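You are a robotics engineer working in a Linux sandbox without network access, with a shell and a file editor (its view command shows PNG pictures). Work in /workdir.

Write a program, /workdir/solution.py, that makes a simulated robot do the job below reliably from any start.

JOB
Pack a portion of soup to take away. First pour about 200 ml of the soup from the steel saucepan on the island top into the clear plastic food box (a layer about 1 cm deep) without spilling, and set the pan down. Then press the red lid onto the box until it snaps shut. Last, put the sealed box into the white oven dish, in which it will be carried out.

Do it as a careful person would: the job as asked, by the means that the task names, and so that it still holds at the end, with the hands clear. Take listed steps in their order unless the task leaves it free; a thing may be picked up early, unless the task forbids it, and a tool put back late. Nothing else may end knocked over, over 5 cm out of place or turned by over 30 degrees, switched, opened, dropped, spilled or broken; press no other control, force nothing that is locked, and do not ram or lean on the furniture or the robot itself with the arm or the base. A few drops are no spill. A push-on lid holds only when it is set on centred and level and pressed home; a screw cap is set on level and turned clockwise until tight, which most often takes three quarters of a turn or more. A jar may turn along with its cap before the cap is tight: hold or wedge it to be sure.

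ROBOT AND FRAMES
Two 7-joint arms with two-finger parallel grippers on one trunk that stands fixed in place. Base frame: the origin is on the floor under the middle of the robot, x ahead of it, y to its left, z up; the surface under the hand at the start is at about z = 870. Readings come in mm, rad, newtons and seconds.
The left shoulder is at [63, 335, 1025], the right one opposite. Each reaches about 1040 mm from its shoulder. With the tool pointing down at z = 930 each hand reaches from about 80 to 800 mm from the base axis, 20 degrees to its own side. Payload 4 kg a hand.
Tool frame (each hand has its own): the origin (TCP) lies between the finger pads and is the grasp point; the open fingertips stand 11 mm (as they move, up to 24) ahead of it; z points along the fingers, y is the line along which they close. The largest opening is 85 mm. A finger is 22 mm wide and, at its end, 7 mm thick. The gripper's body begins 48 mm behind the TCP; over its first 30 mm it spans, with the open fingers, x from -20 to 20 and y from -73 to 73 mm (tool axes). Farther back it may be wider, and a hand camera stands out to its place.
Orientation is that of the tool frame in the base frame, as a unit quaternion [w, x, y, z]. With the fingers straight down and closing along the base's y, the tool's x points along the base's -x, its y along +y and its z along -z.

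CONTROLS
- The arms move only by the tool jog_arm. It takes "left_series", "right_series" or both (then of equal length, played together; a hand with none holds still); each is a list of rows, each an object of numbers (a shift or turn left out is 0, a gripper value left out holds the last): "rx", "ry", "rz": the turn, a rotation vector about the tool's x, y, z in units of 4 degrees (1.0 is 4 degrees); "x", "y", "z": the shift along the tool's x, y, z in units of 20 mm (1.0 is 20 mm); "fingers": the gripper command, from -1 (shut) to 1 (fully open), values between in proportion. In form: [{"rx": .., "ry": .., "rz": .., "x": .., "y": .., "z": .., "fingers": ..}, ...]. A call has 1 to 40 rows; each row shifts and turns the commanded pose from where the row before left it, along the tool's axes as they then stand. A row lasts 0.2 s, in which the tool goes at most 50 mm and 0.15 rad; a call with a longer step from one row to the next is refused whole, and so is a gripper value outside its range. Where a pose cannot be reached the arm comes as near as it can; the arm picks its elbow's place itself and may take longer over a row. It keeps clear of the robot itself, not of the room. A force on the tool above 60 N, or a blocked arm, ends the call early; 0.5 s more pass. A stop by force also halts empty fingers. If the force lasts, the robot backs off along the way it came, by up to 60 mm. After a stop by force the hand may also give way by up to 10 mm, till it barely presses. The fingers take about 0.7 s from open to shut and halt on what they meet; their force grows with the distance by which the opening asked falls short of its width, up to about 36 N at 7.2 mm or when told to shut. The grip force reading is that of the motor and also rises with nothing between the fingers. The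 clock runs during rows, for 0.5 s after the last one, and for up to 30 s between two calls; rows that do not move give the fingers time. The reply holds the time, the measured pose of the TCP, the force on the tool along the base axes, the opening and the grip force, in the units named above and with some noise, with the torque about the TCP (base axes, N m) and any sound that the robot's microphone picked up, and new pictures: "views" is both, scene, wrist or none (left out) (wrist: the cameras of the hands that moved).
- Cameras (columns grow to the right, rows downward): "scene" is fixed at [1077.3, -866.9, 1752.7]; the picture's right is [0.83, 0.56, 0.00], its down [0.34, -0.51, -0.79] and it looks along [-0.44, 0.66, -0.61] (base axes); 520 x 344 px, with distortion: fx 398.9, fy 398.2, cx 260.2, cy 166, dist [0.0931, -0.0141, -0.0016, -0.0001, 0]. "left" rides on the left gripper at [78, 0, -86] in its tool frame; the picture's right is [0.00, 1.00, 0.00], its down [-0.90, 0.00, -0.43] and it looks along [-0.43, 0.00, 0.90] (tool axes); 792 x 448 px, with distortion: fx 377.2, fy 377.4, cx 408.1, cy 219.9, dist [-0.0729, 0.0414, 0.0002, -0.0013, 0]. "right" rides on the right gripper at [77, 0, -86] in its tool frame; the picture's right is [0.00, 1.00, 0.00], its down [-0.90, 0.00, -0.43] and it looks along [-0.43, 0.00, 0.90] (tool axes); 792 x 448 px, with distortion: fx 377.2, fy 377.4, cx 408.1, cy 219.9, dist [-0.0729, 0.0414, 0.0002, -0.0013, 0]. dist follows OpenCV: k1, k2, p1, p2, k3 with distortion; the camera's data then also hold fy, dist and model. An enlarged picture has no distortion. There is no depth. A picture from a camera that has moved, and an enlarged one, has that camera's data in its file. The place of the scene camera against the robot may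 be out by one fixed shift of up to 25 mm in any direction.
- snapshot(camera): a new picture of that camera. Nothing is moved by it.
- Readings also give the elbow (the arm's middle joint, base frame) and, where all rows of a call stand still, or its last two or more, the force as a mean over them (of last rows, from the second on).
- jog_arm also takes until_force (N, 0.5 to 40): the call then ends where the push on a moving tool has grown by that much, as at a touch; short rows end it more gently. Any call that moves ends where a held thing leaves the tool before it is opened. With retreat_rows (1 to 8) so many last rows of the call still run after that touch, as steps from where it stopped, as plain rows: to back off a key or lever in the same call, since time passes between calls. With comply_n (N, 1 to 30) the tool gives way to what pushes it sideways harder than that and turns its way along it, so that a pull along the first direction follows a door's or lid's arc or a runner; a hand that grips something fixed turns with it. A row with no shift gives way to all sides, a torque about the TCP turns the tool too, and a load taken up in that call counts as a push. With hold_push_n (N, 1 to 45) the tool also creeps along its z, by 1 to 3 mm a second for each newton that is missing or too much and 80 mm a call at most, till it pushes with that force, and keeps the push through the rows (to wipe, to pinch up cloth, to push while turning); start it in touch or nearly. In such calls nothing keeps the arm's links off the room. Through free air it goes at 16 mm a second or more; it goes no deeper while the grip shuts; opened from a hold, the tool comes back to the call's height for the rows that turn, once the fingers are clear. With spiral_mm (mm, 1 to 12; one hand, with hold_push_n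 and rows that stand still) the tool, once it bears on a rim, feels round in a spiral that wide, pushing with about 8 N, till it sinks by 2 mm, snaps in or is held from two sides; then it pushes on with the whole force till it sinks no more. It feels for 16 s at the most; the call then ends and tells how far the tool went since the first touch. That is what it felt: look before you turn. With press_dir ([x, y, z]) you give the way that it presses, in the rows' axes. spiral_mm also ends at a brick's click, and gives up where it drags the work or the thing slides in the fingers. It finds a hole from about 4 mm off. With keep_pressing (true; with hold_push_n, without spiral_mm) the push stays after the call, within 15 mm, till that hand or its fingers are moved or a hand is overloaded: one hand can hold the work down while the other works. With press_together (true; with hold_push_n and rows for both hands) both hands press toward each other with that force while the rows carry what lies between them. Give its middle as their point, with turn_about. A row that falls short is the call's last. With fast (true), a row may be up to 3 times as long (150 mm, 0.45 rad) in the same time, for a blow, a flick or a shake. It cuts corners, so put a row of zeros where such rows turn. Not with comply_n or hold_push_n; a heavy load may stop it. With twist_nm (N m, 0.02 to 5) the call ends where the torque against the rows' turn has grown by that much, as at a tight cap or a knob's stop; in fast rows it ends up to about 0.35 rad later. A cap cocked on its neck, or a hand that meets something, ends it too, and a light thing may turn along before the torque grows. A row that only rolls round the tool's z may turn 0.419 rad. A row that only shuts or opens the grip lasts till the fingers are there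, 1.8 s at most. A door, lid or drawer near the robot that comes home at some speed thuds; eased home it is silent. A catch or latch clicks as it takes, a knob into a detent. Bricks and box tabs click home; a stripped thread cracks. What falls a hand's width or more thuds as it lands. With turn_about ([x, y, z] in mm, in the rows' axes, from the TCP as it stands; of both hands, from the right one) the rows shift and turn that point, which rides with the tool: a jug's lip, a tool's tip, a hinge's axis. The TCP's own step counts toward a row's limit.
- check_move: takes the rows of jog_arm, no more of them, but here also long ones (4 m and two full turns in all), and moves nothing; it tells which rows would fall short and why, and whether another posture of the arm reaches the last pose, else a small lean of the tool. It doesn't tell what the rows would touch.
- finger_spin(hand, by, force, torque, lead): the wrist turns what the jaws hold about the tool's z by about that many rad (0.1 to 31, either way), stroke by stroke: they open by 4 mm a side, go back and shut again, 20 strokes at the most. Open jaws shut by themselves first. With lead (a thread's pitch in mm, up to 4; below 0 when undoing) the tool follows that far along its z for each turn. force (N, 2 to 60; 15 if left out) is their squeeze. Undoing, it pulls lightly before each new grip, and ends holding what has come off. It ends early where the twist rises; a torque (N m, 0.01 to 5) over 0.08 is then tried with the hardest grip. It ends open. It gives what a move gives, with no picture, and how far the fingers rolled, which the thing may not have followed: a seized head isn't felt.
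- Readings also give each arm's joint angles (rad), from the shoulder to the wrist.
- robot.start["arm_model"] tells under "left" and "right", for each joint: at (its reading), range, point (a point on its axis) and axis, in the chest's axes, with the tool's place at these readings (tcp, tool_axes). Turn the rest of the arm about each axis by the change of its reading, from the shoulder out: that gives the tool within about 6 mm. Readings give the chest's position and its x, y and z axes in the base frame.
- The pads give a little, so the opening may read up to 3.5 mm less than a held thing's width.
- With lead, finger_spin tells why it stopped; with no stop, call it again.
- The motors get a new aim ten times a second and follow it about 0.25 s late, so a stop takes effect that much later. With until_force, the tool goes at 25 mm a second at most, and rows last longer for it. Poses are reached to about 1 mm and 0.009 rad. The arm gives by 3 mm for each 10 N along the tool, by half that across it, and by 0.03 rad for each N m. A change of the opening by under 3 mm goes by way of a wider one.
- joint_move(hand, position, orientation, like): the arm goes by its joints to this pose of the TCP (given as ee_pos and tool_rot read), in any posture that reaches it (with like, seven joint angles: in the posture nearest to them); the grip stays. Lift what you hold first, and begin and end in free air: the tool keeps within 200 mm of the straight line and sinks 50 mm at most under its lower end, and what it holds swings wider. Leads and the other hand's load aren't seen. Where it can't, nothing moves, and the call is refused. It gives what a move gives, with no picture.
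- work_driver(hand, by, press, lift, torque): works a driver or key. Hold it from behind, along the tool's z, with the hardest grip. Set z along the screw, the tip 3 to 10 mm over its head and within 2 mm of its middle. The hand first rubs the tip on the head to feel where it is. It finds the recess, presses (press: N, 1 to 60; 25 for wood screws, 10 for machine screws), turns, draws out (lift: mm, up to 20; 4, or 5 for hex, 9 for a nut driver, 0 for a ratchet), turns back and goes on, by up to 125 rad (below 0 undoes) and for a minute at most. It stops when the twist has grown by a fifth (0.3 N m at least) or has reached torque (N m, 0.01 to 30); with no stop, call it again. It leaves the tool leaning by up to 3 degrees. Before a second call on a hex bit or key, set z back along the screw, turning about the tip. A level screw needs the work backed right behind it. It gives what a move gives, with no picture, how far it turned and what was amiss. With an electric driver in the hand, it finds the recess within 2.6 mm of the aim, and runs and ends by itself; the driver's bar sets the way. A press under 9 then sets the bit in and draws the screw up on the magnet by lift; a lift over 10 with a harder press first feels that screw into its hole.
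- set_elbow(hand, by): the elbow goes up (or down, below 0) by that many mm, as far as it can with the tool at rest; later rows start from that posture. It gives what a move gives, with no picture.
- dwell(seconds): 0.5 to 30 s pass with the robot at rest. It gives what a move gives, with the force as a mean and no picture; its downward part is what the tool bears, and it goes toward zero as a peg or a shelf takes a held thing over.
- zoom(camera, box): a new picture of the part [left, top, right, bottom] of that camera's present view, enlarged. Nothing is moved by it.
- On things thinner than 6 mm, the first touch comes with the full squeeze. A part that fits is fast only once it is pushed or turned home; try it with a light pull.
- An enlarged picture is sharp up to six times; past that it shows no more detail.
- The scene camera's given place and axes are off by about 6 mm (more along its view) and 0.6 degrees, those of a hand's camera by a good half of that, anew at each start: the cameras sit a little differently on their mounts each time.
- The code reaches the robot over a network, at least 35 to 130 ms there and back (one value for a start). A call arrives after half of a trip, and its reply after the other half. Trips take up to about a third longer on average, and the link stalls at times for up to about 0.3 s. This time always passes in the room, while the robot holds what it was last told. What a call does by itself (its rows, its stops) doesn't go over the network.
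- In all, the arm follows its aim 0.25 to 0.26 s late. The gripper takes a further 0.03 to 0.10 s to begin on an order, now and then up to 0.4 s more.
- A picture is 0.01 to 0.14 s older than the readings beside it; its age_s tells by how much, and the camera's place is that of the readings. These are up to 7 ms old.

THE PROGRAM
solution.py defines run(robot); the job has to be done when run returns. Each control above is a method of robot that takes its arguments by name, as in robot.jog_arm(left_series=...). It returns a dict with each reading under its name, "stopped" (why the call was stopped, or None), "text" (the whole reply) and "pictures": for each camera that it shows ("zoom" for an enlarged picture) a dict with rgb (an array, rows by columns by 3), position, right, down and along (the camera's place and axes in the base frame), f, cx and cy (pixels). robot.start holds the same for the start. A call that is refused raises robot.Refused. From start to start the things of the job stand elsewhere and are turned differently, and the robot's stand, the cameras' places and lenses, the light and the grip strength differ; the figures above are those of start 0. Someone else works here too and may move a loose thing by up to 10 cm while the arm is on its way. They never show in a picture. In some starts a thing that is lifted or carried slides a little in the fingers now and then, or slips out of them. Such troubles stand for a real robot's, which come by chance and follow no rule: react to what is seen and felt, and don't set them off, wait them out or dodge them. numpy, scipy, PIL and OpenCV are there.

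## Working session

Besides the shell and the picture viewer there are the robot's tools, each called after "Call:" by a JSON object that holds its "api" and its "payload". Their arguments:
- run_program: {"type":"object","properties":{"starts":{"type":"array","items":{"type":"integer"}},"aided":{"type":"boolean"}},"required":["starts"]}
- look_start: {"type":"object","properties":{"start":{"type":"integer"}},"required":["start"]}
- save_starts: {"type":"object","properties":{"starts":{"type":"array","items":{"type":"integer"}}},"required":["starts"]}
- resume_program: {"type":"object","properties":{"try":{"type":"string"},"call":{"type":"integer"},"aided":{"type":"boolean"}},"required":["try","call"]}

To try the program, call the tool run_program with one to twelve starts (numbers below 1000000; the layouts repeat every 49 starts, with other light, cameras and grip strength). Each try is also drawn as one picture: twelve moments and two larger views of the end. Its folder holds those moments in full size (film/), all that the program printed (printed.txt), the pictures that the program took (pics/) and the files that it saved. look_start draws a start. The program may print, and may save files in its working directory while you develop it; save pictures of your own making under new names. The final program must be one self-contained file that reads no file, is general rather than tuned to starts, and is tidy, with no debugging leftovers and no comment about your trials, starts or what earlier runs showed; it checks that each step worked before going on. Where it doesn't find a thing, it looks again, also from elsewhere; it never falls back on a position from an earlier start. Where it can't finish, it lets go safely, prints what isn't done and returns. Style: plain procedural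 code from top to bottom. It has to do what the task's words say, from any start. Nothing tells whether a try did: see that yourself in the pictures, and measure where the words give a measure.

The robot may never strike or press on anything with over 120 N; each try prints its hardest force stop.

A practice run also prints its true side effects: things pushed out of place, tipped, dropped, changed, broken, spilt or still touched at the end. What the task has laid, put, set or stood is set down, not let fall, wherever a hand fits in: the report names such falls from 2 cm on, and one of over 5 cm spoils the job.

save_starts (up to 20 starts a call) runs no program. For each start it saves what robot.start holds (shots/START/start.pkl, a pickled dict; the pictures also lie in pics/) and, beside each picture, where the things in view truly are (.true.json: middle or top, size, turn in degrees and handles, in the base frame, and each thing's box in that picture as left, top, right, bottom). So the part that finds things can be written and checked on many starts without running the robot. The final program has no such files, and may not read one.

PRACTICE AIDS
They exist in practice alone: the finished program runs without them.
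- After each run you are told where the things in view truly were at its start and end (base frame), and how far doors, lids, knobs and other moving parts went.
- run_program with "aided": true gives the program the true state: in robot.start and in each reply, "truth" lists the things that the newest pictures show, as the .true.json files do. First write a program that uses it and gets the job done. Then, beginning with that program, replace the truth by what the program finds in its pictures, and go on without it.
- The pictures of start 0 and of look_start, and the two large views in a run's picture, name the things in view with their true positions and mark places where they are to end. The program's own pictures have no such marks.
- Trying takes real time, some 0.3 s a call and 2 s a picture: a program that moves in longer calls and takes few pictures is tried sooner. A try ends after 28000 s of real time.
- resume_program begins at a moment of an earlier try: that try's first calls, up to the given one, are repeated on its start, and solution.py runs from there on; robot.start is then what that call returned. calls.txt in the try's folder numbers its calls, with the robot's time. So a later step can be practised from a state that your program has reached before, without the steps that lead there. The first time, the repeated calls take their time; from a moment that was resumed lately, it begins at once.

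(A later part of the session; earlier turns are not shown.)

```bash
cd /workdir && cat src/see.py
```

```text
# ---------------------------------------------------------------- the things

def trace(corners, step=6.0):
    """Evenly spaced points along a line, each with the level normal to its right."""
    corners = np.array(corners, float)
    run = np.concatenate([[0], np.cumsum(norm(np.diff(corners, axis=0), axis=1))])
    marks = np.arange(1, run[-1] - 1, step)
    points, ahead = (np.column_stack([np.interp(marks + more, run, axis) for axis in corners.T]) for more in (0, 0.5))
    normals = np.cross(ahead - points, UP)
    return np.stack([points, normals / norm(normals, axis=1, keepdims=True)], axis=1)


def ring(length, width, radius, height):
    """The trace of a level rectangle with round corners."""
    angles = np.radians(np.arange(0.5, 361))
    spokes = np.column_stack([np.cos(angles), np.sin(angles)])
    corners = np.sign(spokes) * [length / 2 - radius, width / 2 - radius] + radius * spokes
    return trace(np.column_stack([corners, np.full(len(corners), height)]))


PAN_RADIUS, PAN_HEIGHT = 89.0, 97.0
BOX_SIZE = (177.0, 157.0, 61.0)
LID_SIZE = (185.0, 165.0)
LID_PANEL = 13.2                          # the lid's flat top, inside its ridge
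LID_SEAT = 52.0                           # the lid's underside over the box's, once it is on
DISH_FLOOR = 5.0
RIM = {"pan": ring(174, 174, 87, 96), "box": ring(170, 150, 23, 57),
       "lid": ring(*LID_SIZE, 28, 10), "dish": ring(292, 216, 31, 60)}
EDGES = {"pan": np.vstack([trace([[-185 + 65 * side, 10 * side, 84], [-185 - 65 * side, 10 * side, 84]], 4)
                           for side in (1, -1)]),
         "box": ring(154, 134, 17, 2),
         "lid": np.zeros((0, 2, 3)),
         "dish": np.vstack([trace(np.array([[150, -64, 58], [175, -44, 58], [175, 44, 58], [150, 64, 58]]) * [side, side, 1])
                            for side in (1, -1)])}
SOUP_LINE = ring(166, 166, 83, 85)        # up to here the pan's wall mirrors the red soup
PORTION_LINE = ring(155, 135, 17, 12)
OUTLINE = {name: np.vstack([RIM[name], EDGES[name]])[:, 0] for name in RIM}
LEAST_MATCH = {"pan": 1.1, "box": 0.95, "lid": 1.35, "dish": 0.85}
LEAST_FIT = {"pan": 0.25, "box": 0.14, "lid": 0.45}


# ---------------------------------------------------------------- seeing

def camera_pose(picture):
    pose = shift(*picture["position"])
    pose[:3, :3] = np.column_stack([picture["right"], picture["down"], picture["along"]])
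    return pose


def lens_of(picture):
    return np.array([[picture["f"], 0, picture["cx"]], [0, picture.get("fy", picture["f"]), picture["cy"]], [0, 0, 1]])


def straighten(picture):
    """A view: the picture without distortion, and the matrix that projects the base frame into it."""
    image, lens = np.float32(picture["rgb"]), lens_of(picture)
    if picture.get("dist") is not None:
        maps = cv2.initUndistortRectifyMap(lens, np.array(picture["dist"]), None, lens, image.shape[1::-1], cv2.CV_32FC1)
        image = cv2.remap(image, *maps, cv2.INTER_CUBIC, borderMode=cv2.BORDER_REPLICATE)
    return {"image": image.clip(0, 255), "projection": lens @ inv(camera_pose(picture))[:3],
            "eye": np.array(picture["position"]), "along": np.array(picture["along"]), "focal": picture["f"]}


def look(robot, camera, thing=None):
    """A new view from a camera, enlarged around the thing if that is far away."""
    first = robot.start["pictures"][camera]
    pose = tool_pose(camera) @ MOUNTS[camera] if camera in HANDS else camera_pose(first)
    if thing is not None and distance(pose, thing) > 400:
        spot = place(inv(pose) @ thing, [0, 0, 30])
        corners = (spot + [[-260, -190, 0], [260, 190, 0]]) @ lens_of(first).T / spot[2]
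        box = corners[:, :2].clip(0, first["rgb"].shape[1::-1]).astype(int)
        if (box[1] - box[0]).min() > 40:
            return straighten(robot.zoom(camera=camera, box=box.ravel().tolist())["pictures"]["zoom"])
    return straighten(robot.snapshot(camera=camera)["pictures"][camera])


def sample(view, image, poses, points):
    """The image's values at the points of a thing, for each of its poses; NaN where they lie outside the image."""
    matrices = view["projection"] @ poses
    projected = points @ matrices[:, :, :3].transpose(0, 2, 1) + matrices[:, None, :, 3]
    depth = np.maximum(projected[..., 2], 1e-3)
    columns, rows = (np.float32(projected[..., k] / depth).clip(-9, 9999) for k in (0, 1))
    return cv2.remap(image, columns, rows, cv2.INTER_LINEAR, borderValue=(np.nan,) * 4)


def layers(view, pose):
    """The logarithms of red, green and blue, and the redness, smoothed over about 1 mm at the pose's distance."""
    image = cv2.GaussianBlur(view["image"], (0, 0), max(0.6, view["focal"] / norm(pose[:3, 3] - view["eye"])))
    red, green = image[..., 0], image[..., 1]
    return np.dstack([np.log(image + 8), (red - green) / (red + green + 10)])


def lid_silhouette(eye):
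    """The lid's outline as seen from a point: the foot of the skirt in front, the round shoulder behind."""
    points, normals = RIM["lid"].swapaxes(0, 1)
    out, up = ((eye - points) * normals).sum(1, keepdims=True), (eye - points)[:, 2:]
    across = (up * normals - out * UP) / np.hypot(out, up)
    points = points * [1, 1, 0] + (out < 0) * (11 * UP + 6 * (across - normals))
    beside_tabs = (across[:, 2] > -0.1) | (np.abs(points[:, 1]) > 35)
    return np.stack([points, across], axis=1)[beside_tabs]


def portion_silhouette(eye):
    """The outline of the soup in the box as seen from a point: its bottom in front, its surface behind."""
    points, normals = PORTION_LINE.swapaxes(0, 1)
    return np.stack([points - 8 * UP * (((eye - points) * normals).sum(1, keepdims=True) > 0), normals], axis=1)


def probe(view, image, poses, lines):
    """The image's values on the lines, outside and inside of them, and ahead and behind along them."""
    normals, tangents = lines[:, 1], np.cross(UP, lines[:, 1])
    points = np.vstack([lines[:, 0] + 2.5 * way for way in (0, normals, -normals, tangents, -tangents)])
    return sample(view, image, poses, points).reshape(len(poses), 5, len(lines), -1).swapaxes(0, 1)


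def red_edge(view, image, poses, lines, contrast):
    _, outer, inner, _, _ = probe(view, image, poses, lines)
    return np.tanh((inner - outer)[..., 3] / contrast)


def evidence(view, image, name, poses):
    """For each pose and each point of a thing's lines, how well the image bears it out (at most 1).

    The lid and the soup end where the red ends. Pan, box and dish show a bright rim, and edges that
    aren't those of a black finger.
    """
    eye = place(inv(poses.mean(0)), view["eye"])
    if name == "lid":
        return red_edge(view, image, poses, lid_silhouette(eye), 0.25)
    on, outer, inner, _, _ = probe(view, image, poses, RIM[name])
    ridge = sum(np.tanh((on - side)[..., 1:3].mean(-1) / 0.1) for side in (outer, inner))
    _, outer, inner, ahead, behind = probe(view, image, poses, EDGES[name])
    edge = np.tanh((norm((outer - inner)[..., :3], axis=-1) - norm((ahead - behind)[..., :3], axis=-1)) / 0.25)
    support = np.hstack([ridge, edge * np.clip(2 + 3 * (inner - outer)[..., 0], 0, 1)]) / 2
    if name == "dish":
        return support
    return np.hstack([support, red_edge(view, image, poses, SOUP_LINE if name == "pan" else portion_silhouette(eye), 0.14)])


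def fit(view, name, pose, spread, pivot=np.eye(4)):
    """The pose near the given one that the view bears out best, and how well it does.

    spread tells how far it may be off along and about the thing's axes, taken at the pivot.
    The camera's place along its view is fitted too.
    """
    image, free = layers(view, pose), np.diag([*spread, 4])[np.array([*spread, 4]) > 0]

    def varied(values):
        changes, steps = np.tile(np.eye(4), (len(values), 1, 1)), values @ free
        changes[:, :3, 3], changes[:, :3, :3] = steps[:, :3], Rotation.from_rotvec(steps[:, 3:6], degrees=True).as_matrix()
        return pose @ pivot @ changes @ inv(pivot)

    def support(values):
        return evidence(view, image, name, varied(values) + (values @ free)[:, 6:, None] * (shift(*view["along"]) - shift()))

    def cost(values):
        return 0.002 * (values ** 2).sum(0) - np.nan_to_num(support(values.T)).mean(1)

    first = np.random.default_rng(0).normal(size=(600, len(free))).clip(-4, 4)
    best = differential_evolution(cost, [(-4, 4)] * len(free), init=first[np.argsort(cost(first.T))[:60]], seed=0,
                                  maxiter=40, tol=0.002, polish=False, updating="deferred", vectorized=True)
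    votes = support(best.x[None])
    DBG(f"      along {4 * best.x[-1]:.1f}") if 0 else NOW.update(along=4 * best.x[-1])
    return varied(best.x[None])[0], np.nansum(votes) / max(np.isfinite(votes).sum(), 0.5 * votes.size)


def well_coloured(view, image, name, pose):
    """Whether it is red inside the rim, as with the pan and the lid, or not, as with the box and the dish."""
    scale, share = {"pan": (0.75, 0.5), "box": (0.93, 0.75), "lid": (0.9, 0.5), "dish": (0.9, 0.5)}[name]
    redness = sample(view, image, pose[None], RIM[name][:, 0] * [scale, scale, 1])[..., 3]
    return ((redness > 0.2).sum() > share * np.isfinite(redness).sum()) == (name in ("pan", "lid"))


def candidates(view, name, centre, span):
    """Level poses around a pose and at its height, with how well their rims follow the view's edges, the best first."""
    cell, lines = max(3.0, span / 160), RIM[name]
    steps = np.arange(-span, span, cell)
    plane = shift(*centre[:3, 3])
    image = layers(view, plane)
    top = sample(view, image, np.array([plane @ shift(y=y) for y in steps]), np.outer(steps, [1, 0, 0]) + lines[0, 0] * UP)
    top, noise = (top[..., 3:], 0.03) if name == "lid" else (top[..., :3], 0.02)
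    slope = np.nan_to_num(np.gradient(top, axis=1) + 1j * np.gradient(top, axis=0))
    real, imaginary, power = (cv2.GaussianBlur(np.float32(part.sum(2)), (0, 0), 1.2)
                              for part in ((slope ** 2).real, (slope ** 2).imag, np.abs(slope) ** 2))
    reach = int(norm(lines[:, 0, :2], axis=1).max() / cell) + 2
    yaws, scores = [0] if name == "pan" else range(0, 180, 5), []
    for yaw in yaws:
        points, normals = ((lines[:, k, 0] + 1j * lines[:, k, 1]) * np.exp(1j * np.radians(yaw)) for k in (0, 1))
        kernel = np.zeros((2 * reach + 1,) * 2, complex)
        np.add.at(kernel, tuple(np.rint(part / cell + reach).astype(int) for part in (points.imag, points.real)), normals ** 2)
        scores.append(sum(cv2.filter2D(part / (power + noise ** 2), -1, np.float32(weights), borderType=cv2.BORDER_CONSTANT)
                          for part, weights in ((real, kernel.real), (imaginary, kernel.imag))) / len(lines))
    best, turned = np.max(scores, axis=0), np.argmax(scores, axis=0)
    peaks = sorted(np.argwhere((best == cv2.dilate(best, np.ones((5, 5)))) & (best > 0.3)), key=lambda at: -best[tuple(at)])
    found = [(plane @ shift(steps[c], steps[r]) @ turn(z=yaws[turned[r, c]]), best[r, c]) for r, c in peaks[:40]]
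    return [(pose, score) for pose, score in found if well_coloured(view, image, name, pose)]


def heights_of(name):
    return (6.0, LID_SEAT + 2) if name == "lid" else (0.0,)


def glimpse(view, name, centre, span):
    """A few places, well apart, where the view may show a thing."""
    places = []
    for pose, _ in candidates(view, name, standing(*centre, 0, heights_of(name)[0]), span):
        if pose[0, 3] > 0 and all(distance(pose, other) > 120 for other in places):
            places.append(pose)
    return places[:5]


def with_handle(view, pan):
    """The pan turned so that its handle lies where the view shows it."""
    poses = fit(view, "pan", pan, [4, 4, 0, 0, 0, 0])[0] @ np.array([turn(z=yaw) for yaw in np.arange(0, 360, 1.5)])
    return poses[np.nansum(evidence(view, layers(view, pan), "pan", poses), axis=1).argmax()]


def pick_out(view, name, near):
    """The pose of a thing that a view from above shows somewhere around a place, or None."""
    best, top = None, LEAST_MATCH[name]
    for height in heights_of(name):
        for pose, score in candidates(view, name, standing(*near[:2, 3], 0, height), 330)[:3]:
            pose = with_handle(view, pose) if name == "pan" else pose
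            pose, quality = fit(view, name, pose, [4, 4, 8, 3, 3, 3] if name == "lid" else [4, 4, 0, 0, 0, 3])
            DBG(f"    cand {name} s {score:.2f} q {quality:.2f} {pose[:3, 3]}")
            if score + quality > top:
                best, top = pose, score + quality
    return best


def measure(robot, camera, name, guess):
    """The pose of a thing that is expected at the guess but may have been moved, or None if it isn't seen."""
    view, starts = look(robot, camera, guess), [guess]
    for pose, _ in candidates(view, name, guess, 250)[:4]:
        twist = 0 if name == "pan" else wrap(yaw_of(pose) - yaw_of(guess), 180)
        if 10 < distance(pose, guess) < 130:
            starts.append(shift(*(pose - guess)[:3, 3]) @ guess @ turn(z=twist))
    spread = [5, 5, 3, 1.5, 1.5, 3] if name == "lid" else [5, 5, 0, 0, 0, 3]
    pose, quality = max((fit(view, name, start, spread) for start in starts), key=lambda found: found[1])
    DBG(f"    measured {name} q {quality:.2f}")
    return pose if quality > LEAST_FIT[name] else None


def in_hand(robot, camera, hand, name, hold, spread, pivot=np.eye(4)):
    """How a thing lies in a hand, by a new view of it; as before where that doesn't show it."""
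    guess = tool_pose(hand) @ hold
    pose, quality = fit(look(robot, camera, guess), name, guess, spread, pivot)
    DBG(f"    held {name} q {quality:.2f}")
    return inv(tool_pose(hand)) @ pose if quality > LEAST_FIT[name] else hold
```

```bash
cd /workdir && sed -n 1,330p src/job.py
```

```text
# ---------------------------------------------------------------- looking about

def by_nearness(pose):
    return sorted(HANDS, key=lambda hand: norm(shoulder(hand) - pose[:3, 3]))


def hand_points(poses):
    """Points along the hand, from the fingers to the wrist, at each of the tool poses."""
    return np.vstack([place(pose, [[0, 0, z] for z in (0, -100, -200, -300)]) for pose in poses])


def take_view(robot, hand, thing, azimuths, stations, busy=()):
    """Aims a hand's camera at a thing, keeping away from the tool poses that the other hand will be busy in.

    Azimuths and stations (elevation and distance) are listed from best to worst.
    """
    poses, costs = [], []
    for i, azimuth in enumerate(azimuths):
        for j, (elevation, reach) in enumerate(stations):
            for roll in (-90, 90):
                camera = standing(*thing[:2, 3], azimuth, 50) @ turn(y=90 - elevation) @ shift(z=reach)
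                pose = camera @ turn(x=180) @ turn(z=roll) @ turn(x=-6) @ inv(MOUNTS[hand])
                gap = cdist(hand_points([pose]), hand_points(busy)).min() if len(busy) else np.inf
                poses.append([pose])
                costs.append(0.04 * i + 0.15 * j + max(0, 260 - gap) / 50)
    scores, postures = rate_paths(hand, poses)
    set_fingers(robot, hand, 85)
    for k in np.argsort(np.array(costs) - scores)[:20]:
        if scores[k] > 0 and swing(robot, hand, poses[k][0], postures[k]):
            DBG(f"  view {hand} az {azimuths[k // (2 * len(stations))] - azimuths[0]:.0f} station {stations[k // 2 % len(stations)]} cost {costs[k]:.2f}")
            return True
    return False


def view_from_above(robot, thing, reach=400):
    """A view down on the thing from the hand that can best get there, or None."""
    for hand in by_nearness(thing):
        park(robot, OTHER[hand])
        azimuths = bearing(shoulder(hand) - thing[:3, 3]) + np.array([0, 30, -30, 60, -60, 90, -90])
        if take_view(robot, hand, thing, azimuths, [(80, reach), (65, reach), (50, reach)]):
            return look(robot, hand)
    return None


def watch(robot, hand, thing, azimuth, busy):
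    """Sets a hand to look at a thing from the side while the other hand works on it. True if it got there."""
    azimuths = azimuth + np.array([0, 25, -25, 50, -50, 75, -75, 100, -100, 125, -125])
    return take_view(robot, hand, thing, azimuths, [(45, 460), (55, 460), (40, 620), (30, 750)], busy)


def likely_places(robot, name):
    """Where the thing was last seen, then what the scene camera shows, then what the hands see from high up."""
    if name in SEEN:
        yield SEEN[name]
    for hand in HANDS:
        park(robot, hand)
    yield from glimpse(look(robot, "scene"), name, (550, 100), 900)
    for angle, radius in ((0, 550), (-45, 600), (45, 550), (0, 850), (35, 900), (-35, 900), (70, 800), (-70, 700)):
        spot = turn(z=angle) @ standing(radius, 0, 0)
        view = view_from_above(robot, spot, 580)
        if view is not None:
            yield from glimpse(view, name, spot[:2, 3], 500)[:2]


def find(robot, name):
    """The pose of a thing, measured from close above."""
    for guess in likely_places(robot, name):
        for _ in range(3):
            view = view_from_above(robot, guess)
            seen = None if view is None else pick_out(view, name, guess)
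            if seen is None:
                break
            if norm((seen - guess)[:2, 3]) < 70:
                SEEN[name] = seen
                FOOTING.append(seen[:2, 3])
                return seen
            guess = seen
    raise RuntimeError(f"the {name} was not found")


def hover(robot, hand, pose, joints, width):
    """Takes a hand to the first pose of its work, with the other one out of the way. True if it got there."""
    park(robot, OTHER[hand])
    set_fingers(robot, hand, width)
    return travel(robot, hand, pose, joints)


def close_in(robot, hand, name, pose, grasp, heights):
    """Brings the hand down over its grasp on a thing, looking at each height. None if the thing has gone."""
    for height in heights:
        if not move(robot, hand, [shift(z=height) @ pose @ grasp]):
            return None
        seen = measure(robot, hand, name, pose)
        if seen is None or not alike(seen, pose, 25, 12):
            return None
        pose = seen
    return pose


def pinch(robot, hand, grasp):
    """Lowers the fingers to a grasp and shuts them. False if they came down on something too early."""
    if move(robot, hand, [shift(z=30) @ grasp], step=20):
        touch_down(robot, hand, 40, 1.5)
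        DBG(f"pinch at {tool_pose(hand)[2, 3] - grasp[2, 3]:.1f}")
        if tool_pose(hand)[2, 3] < grasp[2, 3] + 10:
            return set_fingers(robot, hand, 0) < 32
    return False


def slide(robot, name, pose, goal, grasps):
    """Pinches a thing from above and slides it over the table to the goal."""
    paths = [[shift(z=130) @ pose @ grasp] + [way @ grasp for way in [pose, *glide(pose, goal, 6)]] for grasp in grasps]
    found = best_path(HANDS, paths, np.zeros(len(paths)))
    if found is None:
        raise RuntimeError(f"the {name} cannot be moved to where it is needed")
    hand, grasp = found[0], grasps[found[1]]
    DBG(f"slide {name} {hand} grasp {found[1]}")
    if not hover(robot, hand, paths[found[1]][0], found[2], 40):
        return
    seen = close_in(robot, hand, name, pose, grasp, (130,))
    if seen is not None and pinch(robot, hand, seen @ grasp):
        held = inv(seen) @ tool_pose(hand)
        route = glide(seen, seen @ inv(pose) @ goal, 24)
        move(robot, hand, [way @ held for way in route], step=8, angle=4)
        DBG(f"slid w {opening(hand)} F {NOW[hand + '_contact_force']} {NOW['stopped']}")
        SEEN[name] = tool_pose(hand) @ inv(held)
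    set_fingers(robot, hand, 40)
    rise(robot, hand, 200)


def gap_to(name, points):
    """How far each point is from the outline of a thing."""
    return cdist(points, place(SEEN[name], OUTLINE[name])).min(1)


def can_slide(pose, goal, others):
    """Whether the box stays clear of the other things, and between places where things have stood on the table."""
    swept = np.vstack([place(way, OUTLINE["lid"]) for way in glide(pose, goal, 8)[2:]])
    swept[:, 2] = TABLE + 55
    hull = cv2.convexHull(np.float32(FOOTING))
    return (cv2.pointPolygonTest(hull, goal[:2, 3].tolist(), True) > -20
            and all(gap_to(name, swept).min() > (45 if name != "dish" else 12) for name in others))


def nearby(pose, lengths):
    return [shift(*turn(z=angle)[:3, 0] * length) @ pose for length in lengths for angle in range(0, 360, 30)]


# ---------------------------------------------------------------- pouring

PORTION = 2.06                            # the weight of 200 ml of soup
ENOUGH = 0.9 * PORTION
CARRY_TILT, POUR_TILT = 18.0, 33.0
TURN_CLEARANCE, CARRY_CLEARANCE, POUR_CLEARANCE = 30.0, 100.0, 85.0


def pan_grasp():
    """The fingers curl round the handle and their tips prop the wall; the back of the hand bears on the handle's tail."""
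    return shift(-104, 0, 54) @ turn(y=-32) @ turn(z=180) @ DOWN


def tipped(stand, tilt, clearance):
    """The pan tipped forward from where it stands, about its front edge, with that edge so high over the table."""
    return stand @ shift(PAN_RADIUS, 0, clearance) @ turn(y=tilt) @ shift(-PAN_RADIUS)


def how_tipped(pan):
    """The stand, tilt and clearance that give this pose of the pan."""
    x, y, z = place(pan, [PAN_RADIUS, 0, 0])
    return standing(x, y, yaw_of(pan)) @ shift(-PAN_RADIUS), -np.degrees(np.arcsin(pan[2, 0])), z - TABLE


def over_box(box, heading, tilt):
    """The lip is past the box's middle, so that drips from the pan's wall fall into the box too."""
    stand = standing(*box[:2, 3], heading) @ shift(25 - PAN_RADIUS - PAN_HEIGHT * np.sin(np.radians(tilt)))
    return tipped(stand, tilt, np.interp(tilt, [CARRY_TILT, POUR_TILT], [CARRY_CLEARANCE, POUR_CLEARANCE]))


def way_to_box(pan, swivel, box, heading, steps):
    """The two legs of the pan's way: it swivels low over its place, then it rises and goes over the box."""
    turning = [tipped(pan @ turn(z=angle), CARRY_TILT, TURN_CLEARANCE) for angle in np.linspace(0, swivel, steps)]
    start = tipped(pan @ turn(z=swivel), CARRY_TILT, CARRY_CLEARANCE)
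    return turning, [start, *glide(start, over_box(box, heading, CARRY_TILT), steps)]


def pour_path(pan, swivel, box, heading):
    """The tool's poses from over the pan to its steepest tilt over the box."""
    turning, carrying = way_to_box(pan, swivel, box, heading, 4)
    poses = [pan @ shift(-12, 0, 145), pan, *turning[1:], *carrying, over_box(box, heading, 35), over_box(box, heading, 50)]
    return [pose @ pan_grasp() for pose in poses]


def plan_pour(pan, box, twists):
    """The hand, how far the pan must first be turned on the table, its swivel, the heading and the first posture."""
    options, paths, costs = [], [], []
    for twist in twists:
        for swerve in np.arange(-140, 141, 20):
            for swivel in (swerve, swerve / 2, 0) if len(twists) == 1 else (swerve / 2,):
                heading = yaw_of(pan) + twist + swerve
                options.append((twist, swivel, heading))
                paths.append(pour_path(pan @ turn(z=twist), swivel, box, heading))
                sideways = abs(wrap(heading - bearing(box[:3, 3] - pan[:3, 3])))
                costs.append((abs(twist) + abs(swivel) / 2 + abs(swerve - swivel) + sideways) / 500)
    for hand in by_nearness(pan):
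        found = best_path([hand], paths, costs, 0.08 if len(twists) == 1 else 0.15)
        if found is not None:
            return hand, *options[found[1]], found[2]
    return None


def arrange_for_pouring(robot, pan, box):
    """Turns the pan's handle toward the arm, or where that isn't enough, draws the box nearer."""
    twists = np.arange(-160, 161, 20)
    plan = plan_pour(pan, box, twists)
    if plan is not None:
        DBG(f"twist pan by {plan[1]}")
        grasps = [turn(z=angle) @ shift(PAN_RADIUS - 2, 0, PAN_HEIGHT + 8) @ turn(z=side) @ DOWN
                  for angle in range(-120, 121, 30) for side in (-90, 90)]
        return slide(robot, "pan", pan, pan @ turn(z=plan[1]), grasps)
    find(robot, "lid"), find(robot, "dish")
    grasps = [turn(z=side) @ shift(0, BOX_SIZE[side % 180 == 0] / 2 - 4, BOX_SIZE[2] + 8) @ turn(z=flip) @ DOWN
              for side in (0, 90, 180, 270) for flip in (0, 180)]
    arm = shift(*shoulder(by_nearness(pan)[0]))
    for goal in nearby(box, (70, 120, 170, 220)):
        if distance(goal, arm) < distance(box, arm) - 50 and can_slide(box, goal, ("pan", "lid", "dish")):
            if plan_pour(pan, goal, twists) is not None:
                DBG(f"draw box {(goal-box)[:2,3]}")
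                return slide(robot, "box", box, goal, grasps)
    raise RuntimeError("the pan cannot be brought to the box")


def grip_pan(robot, hand, pan):
    """Comes down on the handle, edges up to the wall and shuts the fingers. Returns how the pan lies in the hand, or None."""
    grasp = pan @ shift(-12) @ pan_grasp()
    move(robot, hand, [shift(z=14) @ grasp], step=20)
    if not touch_down(robot, hand, 28, 2) or tool_pose(hand)[2, 3] > grasp[2, 3] + 6:
        return None
    DBG(f"pan touched at {tool_pose(hand)[2, 3] - grasp[2, 3]:.1f}")
    set_fingers(robot, hand, 36)
    move(robot, hand, [shift(*pan[:3, :3] @ [20, 0, 1]) @ tool_pose(hand)], step=2, rest=2)
    if not 12 < set_fingers(robot, hand, 0) < 30:
        return None
    NOW["curled force"] = NOW[hand + "_finger_force"]
    return inv(pan_grasp())


def held_well(hold):
    return hold is not None and norm(rotation_between(hold, inv(pan_grasp()))) < 6


def carry_pan(robot, hand, hold, poses, step=15.0):
    """Carries the pan through the poses. Returns how it then lies in the hand, or None if it has left.

    The grip force rises when the handle slides from the curled fingers down between their pads.
    """
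    move(robot, hand, [pose @ inv(hold) for pose in poses], step=step, angle=3, rest=2)
    DBG(f"  pan w {opening(hand)} g {NOW[hand + '_finger_force']} of {NOW['curled force']} F {NOW[hand + '_contact_force']} {NOW['stopped']}")
    if opening(hand) < 8:
        return None
    if NOW[hand + "_finger_force"] < NOW["curled force"] + 1.8:
        return hold
    return in_hand(robot, hand, hand, "pan", hold, [4, 2, 1, 0, 7, 0.5], shift(-205, 0, 88))


def clear_of_box(pan, stand=None):
    """The pan righted and raised only as far as it needs to keep its soup and clear the box: a level pan pulls hardest."""
    beneath, tilt, clearance = how_tipped(pan)
    return tipped(beneath if stand is None else stand, min(tilt, POUR_TILT - 3), max(clearance, POUR_CLEARANCE))


def set_pan_down(robot, hand, hold, home):
    """Brings the pan back to its place, stands it on its front edge and only then lets the handle down."""
    pan = tool_pose(hand) @ hold
    if distance(how_tipped(pan)[0], home) > 70:
        way = [clear_of_box(pan), *glide(clear_of_box(pan), clear_of_box(pan, home), 8)]
        hold = carry_pan(robot, hand, hold, way, step=15 if held_well(hold) else 8)
    if hold is not None:
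        SEEN["pan"], tilt, _ = how_tipped(tool_pose(hand) @ hold)
        move(robot, hand, [tipped(SEEN["pan"], angle, 0) @ inv(hold) for angle in np.linspace(tilt, 4, 5)], step=8, angle=2)
        weight = load(robot, hand, 1)
        if weight > 2:
            touch_down(robot, hand, 50, weight - 0.5)
        DBG(f"pan low, load {weight:.1f}; down {tool_pose(hand)[2, 3]:.1f} {NOW[hand + '_contact_force']}")


def leave_pan(robot, hand):
    """Opens the fingers and draws them back from under the rim before the hand goes up."""
    set_fingers(robot, hand, 60)
    back = turn(z=bearing(tool_pose(hand)[:3, 0]))[:3, :3] @ [-14, 0, 4]
    move(robot, hand, [shift(*back) @ tool_pose(hand)], step=6, rest=0)
    rise(robot, hand, 220)


def dose(robot, hand, hold, box, heading, poured):
    """Tips the pan over the box till the portion's weight has left it. Returns the hold and the weight poured."""
    full, tilt = load(robot, hand, 7) + poured, POUR_TILT
    for _ in range(3):
        while poured < PORTION - 0.1 and tilt < 60:
            tilt += np.clip(1.3 * (PORTION - poured - 0.15), 0.4, 2)
            move(robot, hand, [over_box(box, heading, tilt) @ inv(hold)], step=10, angle=2, rest=6)
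            poured = full + NOW.get(hand + "_mean force", NOW[hand + "_contact_force"])[2]
            DBG(f"   tilt {tilt:.1f} poured {poured:.2f} w {opening(hand)} g {NOW[hand + '_finger_force']}")
        hold = carry_pan(robot, hand, hold, glide(tool_pose(hand) @ hold, over_box(box, heading, CARRY_TILT), 6))
        if hold is not None and not held_well(hold):
            hold = carry_pan(robot, hand, hold, [clear_of_box(tool_pose(hand) @ hold)], step=4)
        if hold is None:
            raise RuntimeError("the pan slipped out of the hand")
        poured, tilt = full - load(robot, hand, 5), tilt - 1
        if poured > ENOUGH or not held_well(hold):
            break
    return hold, poured


def box_outlines(robot, box):
    return candidates(look(robot, "scene", box), "box", box, 250)


def box_moved(robot, box, outlines):
    """Whether the scene camera shows the box's outline where it showed none before."""
    return any(score > 0.58 and all(distance(pose, old) > 22 for old, _ in outlines[:4])
               for pose, score in box_outlines(robot, box)[:1])


def pour_soup(robot):
    poured, doubted = 0.0, None
    for _ in range(8):
        pan, box = find(robot, "pan"), find(robot, "box")
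        plan = plan_pour(pan, box, [0])
```

```bash
cd /workdir && sed -n '331,$p' src/job.py; cat src/aid.py
```

```text
        if plan is None:
            arrange_for_pouring(robot, pan, box)
            continue
        hand, _, swivel, heading, joints = plan
        DBG(f"plan {hand} heading {heading:.0f} pan yaw {yaw_of(pan):.0f} swivel {swivel} {joints.round(2)}")
        false_alarm = doubted is not None and distance(box, doubted) < 12
        outlines = box_outlines(robot, box)
        if not hover(robot, hand, pour_path(pan, swivel, box, heading)[0], joints, 60):
            continue
        pan = close_in(robot, hand, "pan", pan, shift(-12) @ pan_grasp(), (145, 70))
        if pan is None:
            continue
        hold = grip_pan(robot, hand, pan)
        if hold is not None:
            hold = carry_pan(robot, hand, hold, [tipped(pan, CARRY_TILT, height) for height in (0, TURN_CLEARANCE)], step=7)
        for leg in way_to_box(pan, swivel, box, heading, 8):
            if held_well(hold) and doubted is not box:
                hold = carry_pan(robot, hand, hold, leg)
                if not false_alarm and box_moved(robot, box, outlines):
                    DBG("BOX MOVED")
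                    doubted = box
        if held_well(hold) and doubted is not box and alike(tool_pose(hand) @ hold, over_box(box, heading, CARRY_TILT), 25, 8):
            DBG(PANERR(robot, hand, hold))
            hold, poured = dose(robot, hand, hold, box, heading, poured)
            DBG(f"dosed {poured:.2f} " + PANERR(robot, hand, hold))
        if hold is not None:
            set_pan_down(robot, hand, hold, pan @ turn(z=swivel))
        leave_pan(robot, hand)
        if poured > ENOUGH:
            return
    raise RuntimeError("the portion could not be poured")


# ---------------------------------------------------------------- the lid

STANDBY = shift(0, 50, 120)               # where the lid waits, from its seat, so that the box can be seen


def ridge_grasp(side, flip, lean=0.0):
    """A pinch on the middle of the ridge of one of the lid's long sides. The hand leans along the ridge."""
    cos, sin = np.cos(np.radians(lean)), np.sin(np.radians(lean))
    return (turn(z=side) @ shift(0, LID_SIZE[1] / 2 - 6.3, LID_PANEL) @ turn(z=flip)
            @ shift(22 * sin - 9 * np.sign(lean) * cos, 0, 22 * cos + 9 * abs(sin) + 1.5) @ turn(y=lean) @ DOWN)


def ridge_grasps():
    return [ridge_grasp(side, flip) for side in (0, 180) for flip in (0, 180)]


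def hooked(seat, out, tilt, up=1.0):
    """The lid over its seat with one corner low, on the side away from the hand, and drawn out past the box."""
    corner = shift(82, -72, 8)
    return seat @ shift(out, -out, up) @ corner @ turn(tilt, 1.6 * tilt) @ inv(corner)


def plan_lid(lid, box):
    """The hand, the lid and the box with their y toward the pinch, the grasp and the first posture."""
    options, paths, costs = [], [], []
    for start in (lid, lid @ turn(z=180)):
        for end in (box, box @ turn(z=180)):
            for flip in (0, 180):
                for lean in (0, 20, -20):
                    seat, grasp = end @ shift(z=LID_SEAT), ridge_grasp(0, flip, lean)
                    route = [shift(z=150) @ start, start, *glide(shift(z=100) @ start, seat @ STANDBY, 4), seat]
                    options.append((start, end, grasp))
                    paths.append([pose @ grasp for pose in route])
                    costs.append(abs(lean) / 40 + abs(wrap(yaw_of(seat) - yaw_of(start))) / 900)
    in_the_way = [[max(0, place(inv(end), shoulder(OTHER[hand]))[1]) / 1000 for _, end, _ in options] for hand in HANDS]
    found = best_path(HANDS, paths, np.add(costs, in_the_way))
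    if found is None:
        raise RuntimeError("the lid cannot be brought to the box")
    return found[0], *options[found[1]], found[2]


def seat_lid(robot, hand, hold, box):
    """Hooks a corner of the held lid over the box's rim and lays it flat. Returns its pose if it then lies home.

    The other hand's camera measures both the box and the lid, so that its own errors cancel.
    """
    for attempt, out in enumerate((7, 10, 4, 12)):
        start, seat = tool_pose(hand) @ hold, box @ shift(z=LID_SEAT)
        above = standing(*start[:2, 3], yaw_of(start), LID_SEAT + 50)
        move(robot, hand, [pose @ inv(hold) for pose in [above, *glide(above, seat @ STANDBY, 6)]], step=20, angle=5)
        busy = [tool_pose(hand), seat @ inv(hold)]
        if opening(hand) < 8 or not (attempt or watch(robot, OTHER[hand], box, yaw_of(box) - 90, busy)):
            return None
        box = measure(robot, OTHER[hand], "box", box)
        if box is None:
            return None
        SEEN["box"], seat = box, box @ shift(z=LID_SEAT)
        move(robot, hand, [hooked(seat, out, 4.5, up) @ inv(hold) for up in (60, 22)], step=15, rest=3)
        if opening(hand) < 8:
            return None
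        hold = in_hand(robot, OTHER[hand], hand, "lid", hold, [5, 5, 0.3, 1.5, 2, 2], shift(0, 76, LID_PANEL))
        route = [hooked(seat, out, 4.5, up) for up in (15, 1)] + [hooked(seat, -7 - k, 4.5 - 0.75 * k) for k in range(7)]
        move(robot, hand, [pose @ inv(hold) for pose in route], step=3)
        touch_down(robot, hand, 8, 2.5)
        lid = tool_pose(hand) @ hold
        height = place(lid, [0, 76, 0])[2] - TABLE
        DBG(f"lid height {height:.1f} tcp {tool_pose(hand)[2, 3]:.1f}")
        if opening(hand) > 8 and abs(height - LID_SEAT) < 3.5:
            return standing(*lid[:2, 3], yaw_of(lid), LID_SEAT)
        box = box @ shift(-12, 12)
    return None


def press_lid(robot, lid):
    """Presses the middle of the lid with shut fingers till it snaps home."""
    middle = place(lid, [0, 0, LID_PANEL])
    leans = [(lean, toward, spin) for lean in (0, 20, 40, 55) for toward in (-30, 0, 30) for spin in (0, 90, 180, 270)]
    poses = [shift(*middle) @ turn(z=bearing(middle) + toward) @ turn(y=-lean) @ shift(z=24) @ turn(z=spin) @ DOWN
             for lean, toward, spin in leans]
    found = best_path(HANDS, [[shift(z=130) @ pose, pose] for pose in poses], [lean / 50 for lean, _, _ in leans])
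    if found is None:
        raise RuntimeError("the lid is out of reach")
    hand, pose = found[0], poses[found[1]]
    if hover(robot, hand, shift(z=130) @ pose, found[2], 0) and move(robot, hand, [shift(z=25) @ pose]):
        if touch_down(robot, hand, 38, 2):
            DBG(f"press from {tool_pose(hand)[2, 3]:.1f}")
            for _ in range(8):
                move(robot, hand, [shift(z=-2.9) @ tool_pose(hand)])
                if NOW[hand + "_contact_force"][2] > (12 if NOW["sealed"] else 35):
                    break
            DBG(f"pressed to {tool_pose(hand)[2, 3]:.1f} F {NOW[hand + '_contact_force']}")
    rise(robot, hand, 200)


def put_lid_on(robot, lid, box):
    """Takes the lid by its ridge and seats it on the box. Returns its pose there, or None."""
    hand, lid, box, grasp, joints = plan_lid(lid, box)
    DBG(f"lid plan {hand} {joints.round(2)}")
    if not hover(robot, hand, shift(z=150) @ lid @ grasp, joints, 34):
        return None
    lid = close_in(robot, hand, "lid", lid, grasp, (150, 70))
    seated = None
    if lid is not None and pinch(robot, hand, lid @ grasp) and 9 < opening(hand) < 15:
        seated = seat_lid(robot, hand, inv(grasp), box)
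        if seated is None and opening(hand) > 8:
            move(robot, hand, [shift(z=100) @ lid @ grasp, shift(z=10) @ lid @ grasp], step=20, angle=5)
            touch_down(robot, hand, 20, 1.5)
        move(robot, hand, [shift(z=1.5) @ tool_pose(hand)])
    set_fingers(robot, hand, 34)
    rise(robot, hand, 200)
    return seated


def seal_box(robot):
    for _ in range(6):
        lid = find(robot, "lid")
        on_box = lid[2, 3] > TABLE + 35
        if on_box and lid[2, 2] > 0.99:
            press_lid(robot, lid)
        if not NOW["sealed"]:
            seated = put_lid_on(robot, lid, SEEN["box"] if on_box else find(robot, "box"))
            if seated is not None:
                SEEN["lid"] = seated
                press_lid(robot, seated)
        if NOW["sealed"]:
            return
    raise RuntimeError("the lid did not snap shut")


# ---------------------------------------------------------------- into the dish

BOX_CARRY = 115.0                         # the carried box's height over the table
BOX_TILT = 18.0                           # so that the soup runs toward the hand and has less leverage on the grip


def level(lid):
    """The lid of the sealed box as it lies when the box stands on the table."""
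    return standing(*lid[:2, 3], yaw_of(lid), LID_SEAT)


def box_in_hand(robot, hand, hold):
    return in_hand(robot, hand, hand, "lid", hold, [3, 1, 1.5, 4, 2, 1], shift(0, 76, 10))


def edge_grasp(flip):
    """The hand comes in almost level and clamps the lid's edge between its ridge and the foot of its skirt."""
    return shift(0, LID_SIZE[1] / 2 - 12, 17) @ turn(x=-63) @ DOWN @ shift(0, 10.15, -13.9) @ turn(z=flip)


def sloped(lid, tilt, height):
    """The sealed box tipped toward the hand, about the near edge of its foot, with that edge raised so high."""
    edge = shift(0, 68, -LID_SEAT)
    return shift(z=height) @ lid @ edge @ turn(x=-tilt) @ inv(edge)


def way_to_dish(lid, goal, steps):
    return [sloped(pose, BOX_TILT, BOX_CARRY) for pose in [level(lid), *glide(level(lid), level(goal), steps)]]


def room_to_clamp(lid):
    """Whether the hand can come in at the lid's +y edge without touching the pan or the dish."""
    balls = np.array([[0, 0, -50, 75], [70, 0, -90, 55], [-70, 0, -90, 55], [0, 0, -130, 70], [0, 0, -220, 65],
                      [0, 0, -310, 70]])
    return all((gap_to(name, place(pose @ edge_grasp(0), balls[:, :3])) > balls[:, 3]).all()
               for pose in (lid @ shift(y=20), sloped(lid, 10, 0)) for name in ("pan", "dish"))


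def plan_packing(starts, dish, least):
    """The hand, the lid's pose to start from and its pose in the dish, the grasp and the first posture, or None."""
    spots = [turn(z=side) @ shift(along, -2) for side in (0, 180) for along in (0, -30, 30)]
    spots += [turn(z=side) @ shift(0, back) for side in (90, 270) for back in (-30, 0, 25)]
    options, paths, costs = [], [], []
    for start in filter(room_to_clamp, [lid @ turn(z=side) for lid in starts for side in (0, 180)]):
        for number, spot in enumerate(spots):
            goal = dish @ shift(z=DISH_FLOOR + LID_SEAT) @ spot
            route = [start @ shift(0, 30, 140), start @ shift(y=30), start, sloped(start, 10, 0),
                     *way_to_dish(start, goal, 4), sloped(goal, -6, 14)]
            for flip in (0, 180):
                options.append((start, goal, edge_grasp(flip)))
                paths.append([pose @ edge_grasp(flip) for pose in route])
                costs.append(abs(wrap(yaw_of(start) - yaw_of(SEEN["lid"]), 180)) / 400 + 0.15 * (number >= 6)
                             + 0.05 * (number % 3) + abs(wrap(yaw_of(goal) - yaw_of(start))) / 900)
    found = best_path(HANDS, paths, costs, least) if paths else None
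    return None if found is None else (found[0], *options[found[1]], found[2])


def arrange_for_packing(robot, lid, dish):
    """Turns and slides the sealed box till a hand can get at one of its long edges."""
    for spot in [lid, *nearby(lid, (60, 120))]:
        starts = [spot @ turn(z=twist) for twist in range(-75, 91, 15)]
        plan = plan_packing([start for start in starts if can_slide(lid, start, ("pan", "dish"))], dish, 0.2)
        if plan is not None:
            twist = wrap(yaw_of(plan[1]) - yaw_of(lid), 180)
            DBG(f"arrange box {(spot-lid)[:2,3]} twist {twist:.0f}")
            return slide(robot, "lid", lid, spot @ turn(z=twist), ridge_grasps())
    raise RuntimeError("no hand can take the box to the dish")


def lift_box(robot, hand, lid, grasp):
    """Clamps the lid's edge and lifts. Returns how the lid lies in the hand if the box hangs well from it."""
    if not move(robot, hand, [lid @ shift(0, 30, 25) @ grasp, lid @ shift(y=30) @ grasp], step=20, until_force=8.0):
        return None
    move(robot, hand, [lid @ shift(y=-8) @ grasp], step=5, rest=2)
    width = set_fingers(robot, hand, 0)
    DBG(f"clamped {width}")
    if not 15 < width < 28:
        return None
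    route = [lid @ shift(0, -8, -2), sloped(lid, 10, -2), sloped(lid, BOX_TILT, 30)]
    move(robot, hand, [pose @ grasp for pose in route], step=3, angle=1.5)
    weight = load(robot, hand, 2)
    hold = box_in_hand(robot, hand, inv(grasp))
    DBG(f"box weight {weight:.2f} w {opening(hand)} {NOW[hand + '_torque']} sag {rotation_between(inv(grasp), hold)}")
    if weight > 3.0 and alike(hold, inv(grasp), 25, 6):
        return hold
    move(robot, hand, [shift(z=3) @ lid @ grasp], step=4, angle=2)
    return None


def lower_box(robot, hand, hold, goal):
    """Lowers the box and tips it over, till its far edge stands. Returns how high the near edge then is."""
    route = [sloped(goal, tilt, height) for tilt, height in ((BOX_TILT, 75), (10, 54), (0, 37), (-6, 29), (-6, 0))]
    move(robot, hand, [pose @ inv(hold) for pose in route], step=3, angle=2, rest=0, until_force=1.5)
    DBG(f"box touched at {place(inv(goal) @ tool_pose(hand) @ hold, [0, 68, -LID_SEAT])[2] + LID_SEAT:.1f} {rotation_between(goal, tool_pose(hand) @ hold)} {NOW[hand + '_contact_force']} {NOW[hand + '_torque']}")
    return place(inv(goal) @ tool_pose(hand) @ hold, [0, 68, -LID_SEAT])[2] + LID_SEAT


def release_box(robot, hand, height):
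    """Lets the near edge down on the lower finger, then draws that out level, so as not to pry at the lid."""
    set_fingers(robot, hand, opening(hand) + 7)
    if touch_down(robot, hand, height, 3):
        DBG("hand on rim")
        move(robot, hand, [shift(z=2.5) @ tool_pose(hand)])
    back = -tool_pose(hand)[:3, 2] * [1, 1, 0]
    move(robot, hand, [shift(*26 * back / norm(back)) @ tool_pose(hand)], step=2)
    DBG(f"released F {NOW[hand + '_contact_force']} {NOW['stopped']}")
    rise(robot, hand, 200)


def carry_box(robot, hand, hold, lid, goal):
    """Takes the held box into the dish, or back to where it stood if it doesn't go in."""
    for end in (goal, lid):
        route = way_to_dish(tool_pose(hand) @ hold @ inv(sloped(np.eye(4), BOX_TILT, 0)), end, 8)
        arrived = move(robot, hand, [pose @ inv(hold) for pose in route], step=15, angle=3)
        if opening(hand) < 12:
            return rise(robot, hand, 200)
        seen = box_in_hand(robot, hand, hold)
        hold = seen if alike(seen, hold, 25, 6) else hold
        DBG(f"carried {arrived} {NOW['stopped']} w {opening(hand)} {NOW[hand + '_torque']}")
        SEEN["lid"] = end
        if arrived or end is lid:
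            height = lower_box(robot, hand, hold, end)
            if height < 40 or end is lid:
                return release_box(robot, hand, height)


def pack_box(robot):
    for _ in range(10):
        if not NOW["sealed"]:
            seal_box(robot)
        lid, dish = find(robot, "lid"), find(robot, "dish")
        inside = inv(dish) @ lid
        if abs(inside[0, 3]) < 110 and abs(inside[1, 3]) < 75:
            DBG(f"in dish {inside[:3, 3]} {rotation_between(dish, lid)}")
            if inside[2, 3] < DISH_FLOOR + LID_SEAT + 20 and inside[2, 2] > 0.996:
                return
            middle = dish @ shift(z=DISH_FLOOR + LID_SEAT) @ turn(z=90 * round(yaw_of(inside) / 90))
            slide(robot, "lid", lid, middle, ridge_grasps())
            continue
        plan = plan_packing([level(lid)], dish, 0.1)
        if plan is None:
            arrange_for_packing(robot, level(lid), dish)
            continue
        hand, start, goal, grasp, joints = plan
        DBG(f"pack plan {hand} goal {(inv(dish) @ goal)[:2, 3]} {yaw_of(inv(dish) @ goal):.0f} {joints.round(2)}")
        if not hover(robot, hand, start @ shift(0, 30, 140) @ grasp, joints, 45):
            continue
        start = close_in(robot, hand, "lid", start, shift(y=30) @ grasp, (140, 60))
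        if start is None:
            continue
        hold = lift_box(robot, hand, level(start), grasp)
        if hold is None:
            release_box(robot, hand, 5)
        else:
            carry_box(robot, hand, hold, level(start), goal)
    raise RuntimeError("the box could not be put into the dish")


def run(robot):
    note(robot.start)
    for hand in HANDS:
        MOUNTS[hand] = inv(tool_pose(hand)) @ camera_pose(robot.start["pictures"][hand])
    steps = [(pour_soup, "pouring the soup"), (seal_box, "sealing the box"), (pack_box, "putting the box into the dish")]
    for number, (step, _) in enumerate(steps):
        try:
            step(robot)
        except (RuntimeError, robot.Refused) as trouble:
            print(f"Not done: {', '.join(name for _, name in steps[number:])} ({trouble}).")
            break
    for hand in HANDS:
        let_go(robot, hand)
        park(robot, hand)

import pickle, time
LOG=[]
np.set_printoptions(precision=1, suppress=True, linewidth=200)
def DBG(s):
    print(f"{NOW['time']:.0f}s",s)
TN={'pan':'saucepan','box':'food box','lid':'lid','dish':'oven dish'}
TRUTH={}; TAG=['',None]; FRESH=[]
def true_pose(name,near=None):
    t=TRUTH[TN[name]]; c=np.array(t['centre'])
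    if name=='pan':
        v=np.array(t['handles'][0])-c; u=v[:2]/norm(v[:2]); yaw=bearing(-u)
        if t['tilt']<1: yaw=t['yaw']+180; tilt=0
        else: tilt=np.degrees(np.arctan2(v[2],norm(v[:2])))-18.2
        return shift(*c)@turn(z=yaw)@turn(y=tilt)@shift(83,0,-48.5)
    yaw=t['yaw']+180
    if near is not None: yaw=yaw_of(near)+wrap(yaw-yaw_of(near),180)
    if name=='lid':
        tilt=turn(y=-3.7 if abs(wrap(yaw-t['yaw']))>90 else 3.7) if c[2]<890 and t['tilt']>2 else np.eye(4)
        return shift(*c)@turn(z=yaw)@tilt@shift(z=-8.5)
    return standing(c[0],c[1],yaw)
class Spy:
    def __init__(s,r): s.r=r; s.start=r.start; s.Refused=r.Refused
    def __getattr__(s,k):
        f=getattr(s.r,k)
        if k not in('snapshot','zoom'): return f
        def g(**a):
            r=f(**a); FRESH[:]=[t['name'] for t in r.get('truth') or []]
            for t in r.get('truth') or []: TRUTH[t['name']]=t
            LOG.append(1)
            if a['camera']=='scene' and k=='zoom': TAG[:]='scene box',SEEN.get('box')
            pickle.dump(dict(tag=TAG[0],camera=a['camera'],pic=r['pictures']['zoom' if k=='zoom' else a['camera']],truth=dict(TRUTH),seen=list(FRESH),guess=TAG[1],now={k:v for k,v in NOW.items() if k not in('pictures','truth','text')}),open(f'log{len(LOG):03d}.pkl','wb'))
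            return r
        return g
def ERR(name,p):
    if p is None: return f'#{len(LOG)} NONE'
    if TN[name] not in TRUTH: return f'#{len(LOG)} {p[:3,3]}'
    t=true_pose(name,p); return f"#{len(LOG)} err {(inv(t)@p)[:3,3]} rot {rotation_between(t,p)}"+('' if TN[name] in FRESH else ' (stale)')
def PANERR(robot,hand,hold):
    TAG[:]='check pan',hold; robot.snapshot(camera=hand)
    return ERR('pan',tool_pose(hand)@hold)+(f" clearance {how_tipped(true_pose('pan'))[2]:.0f}" if TRUTH else '')
def _wrap():
    global find,measure,in_hand,note,run,pick_out
    f0,m0,i0,n0,r0,p0=find,measure,in_hand,note,run,pick_out
    def find(robot,name):
        TAG[:]='pick '+name,None; p=f0(robot,name); DBG(f"found {name} {p[:3,3]} {yaw_of(p):.0f} "+ERR(name,p)); return p
    def measure(robot,camera,name,guess):
        TAG[:]='measure '+name,guess; p=m0(robot,camera,name,guess); DBG(f"  measure {name} "+ERR(name,p)); return p
    def in_hand(robot,camera,hand,name,hold,*a):
        TAG[:]=('hold ' if camera==hand else 'held ')+name,hold if camera==hand else tool_pose(hand)@hold; h=i0(robot,camera,hand,name,hold,*a)
        DBG(f"   hold {name} change {(inv(hold)@h)[:3,3]} {rotation_between(hold,h)} "+ERR(name,tool_pose(hand)@h)); return h
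    def note(reply):
        n0(reply)
        if reply.get('heard'): DBG(f"HEARD {reply['heard']}")
        if NOW['time']>800: raise SystemError('time guard')
        return reply
    def run(robot):
        t0=time.process_time(); r0(Spy(robot)); print('cpu',time.process_time()-t0)
_wrap()
```

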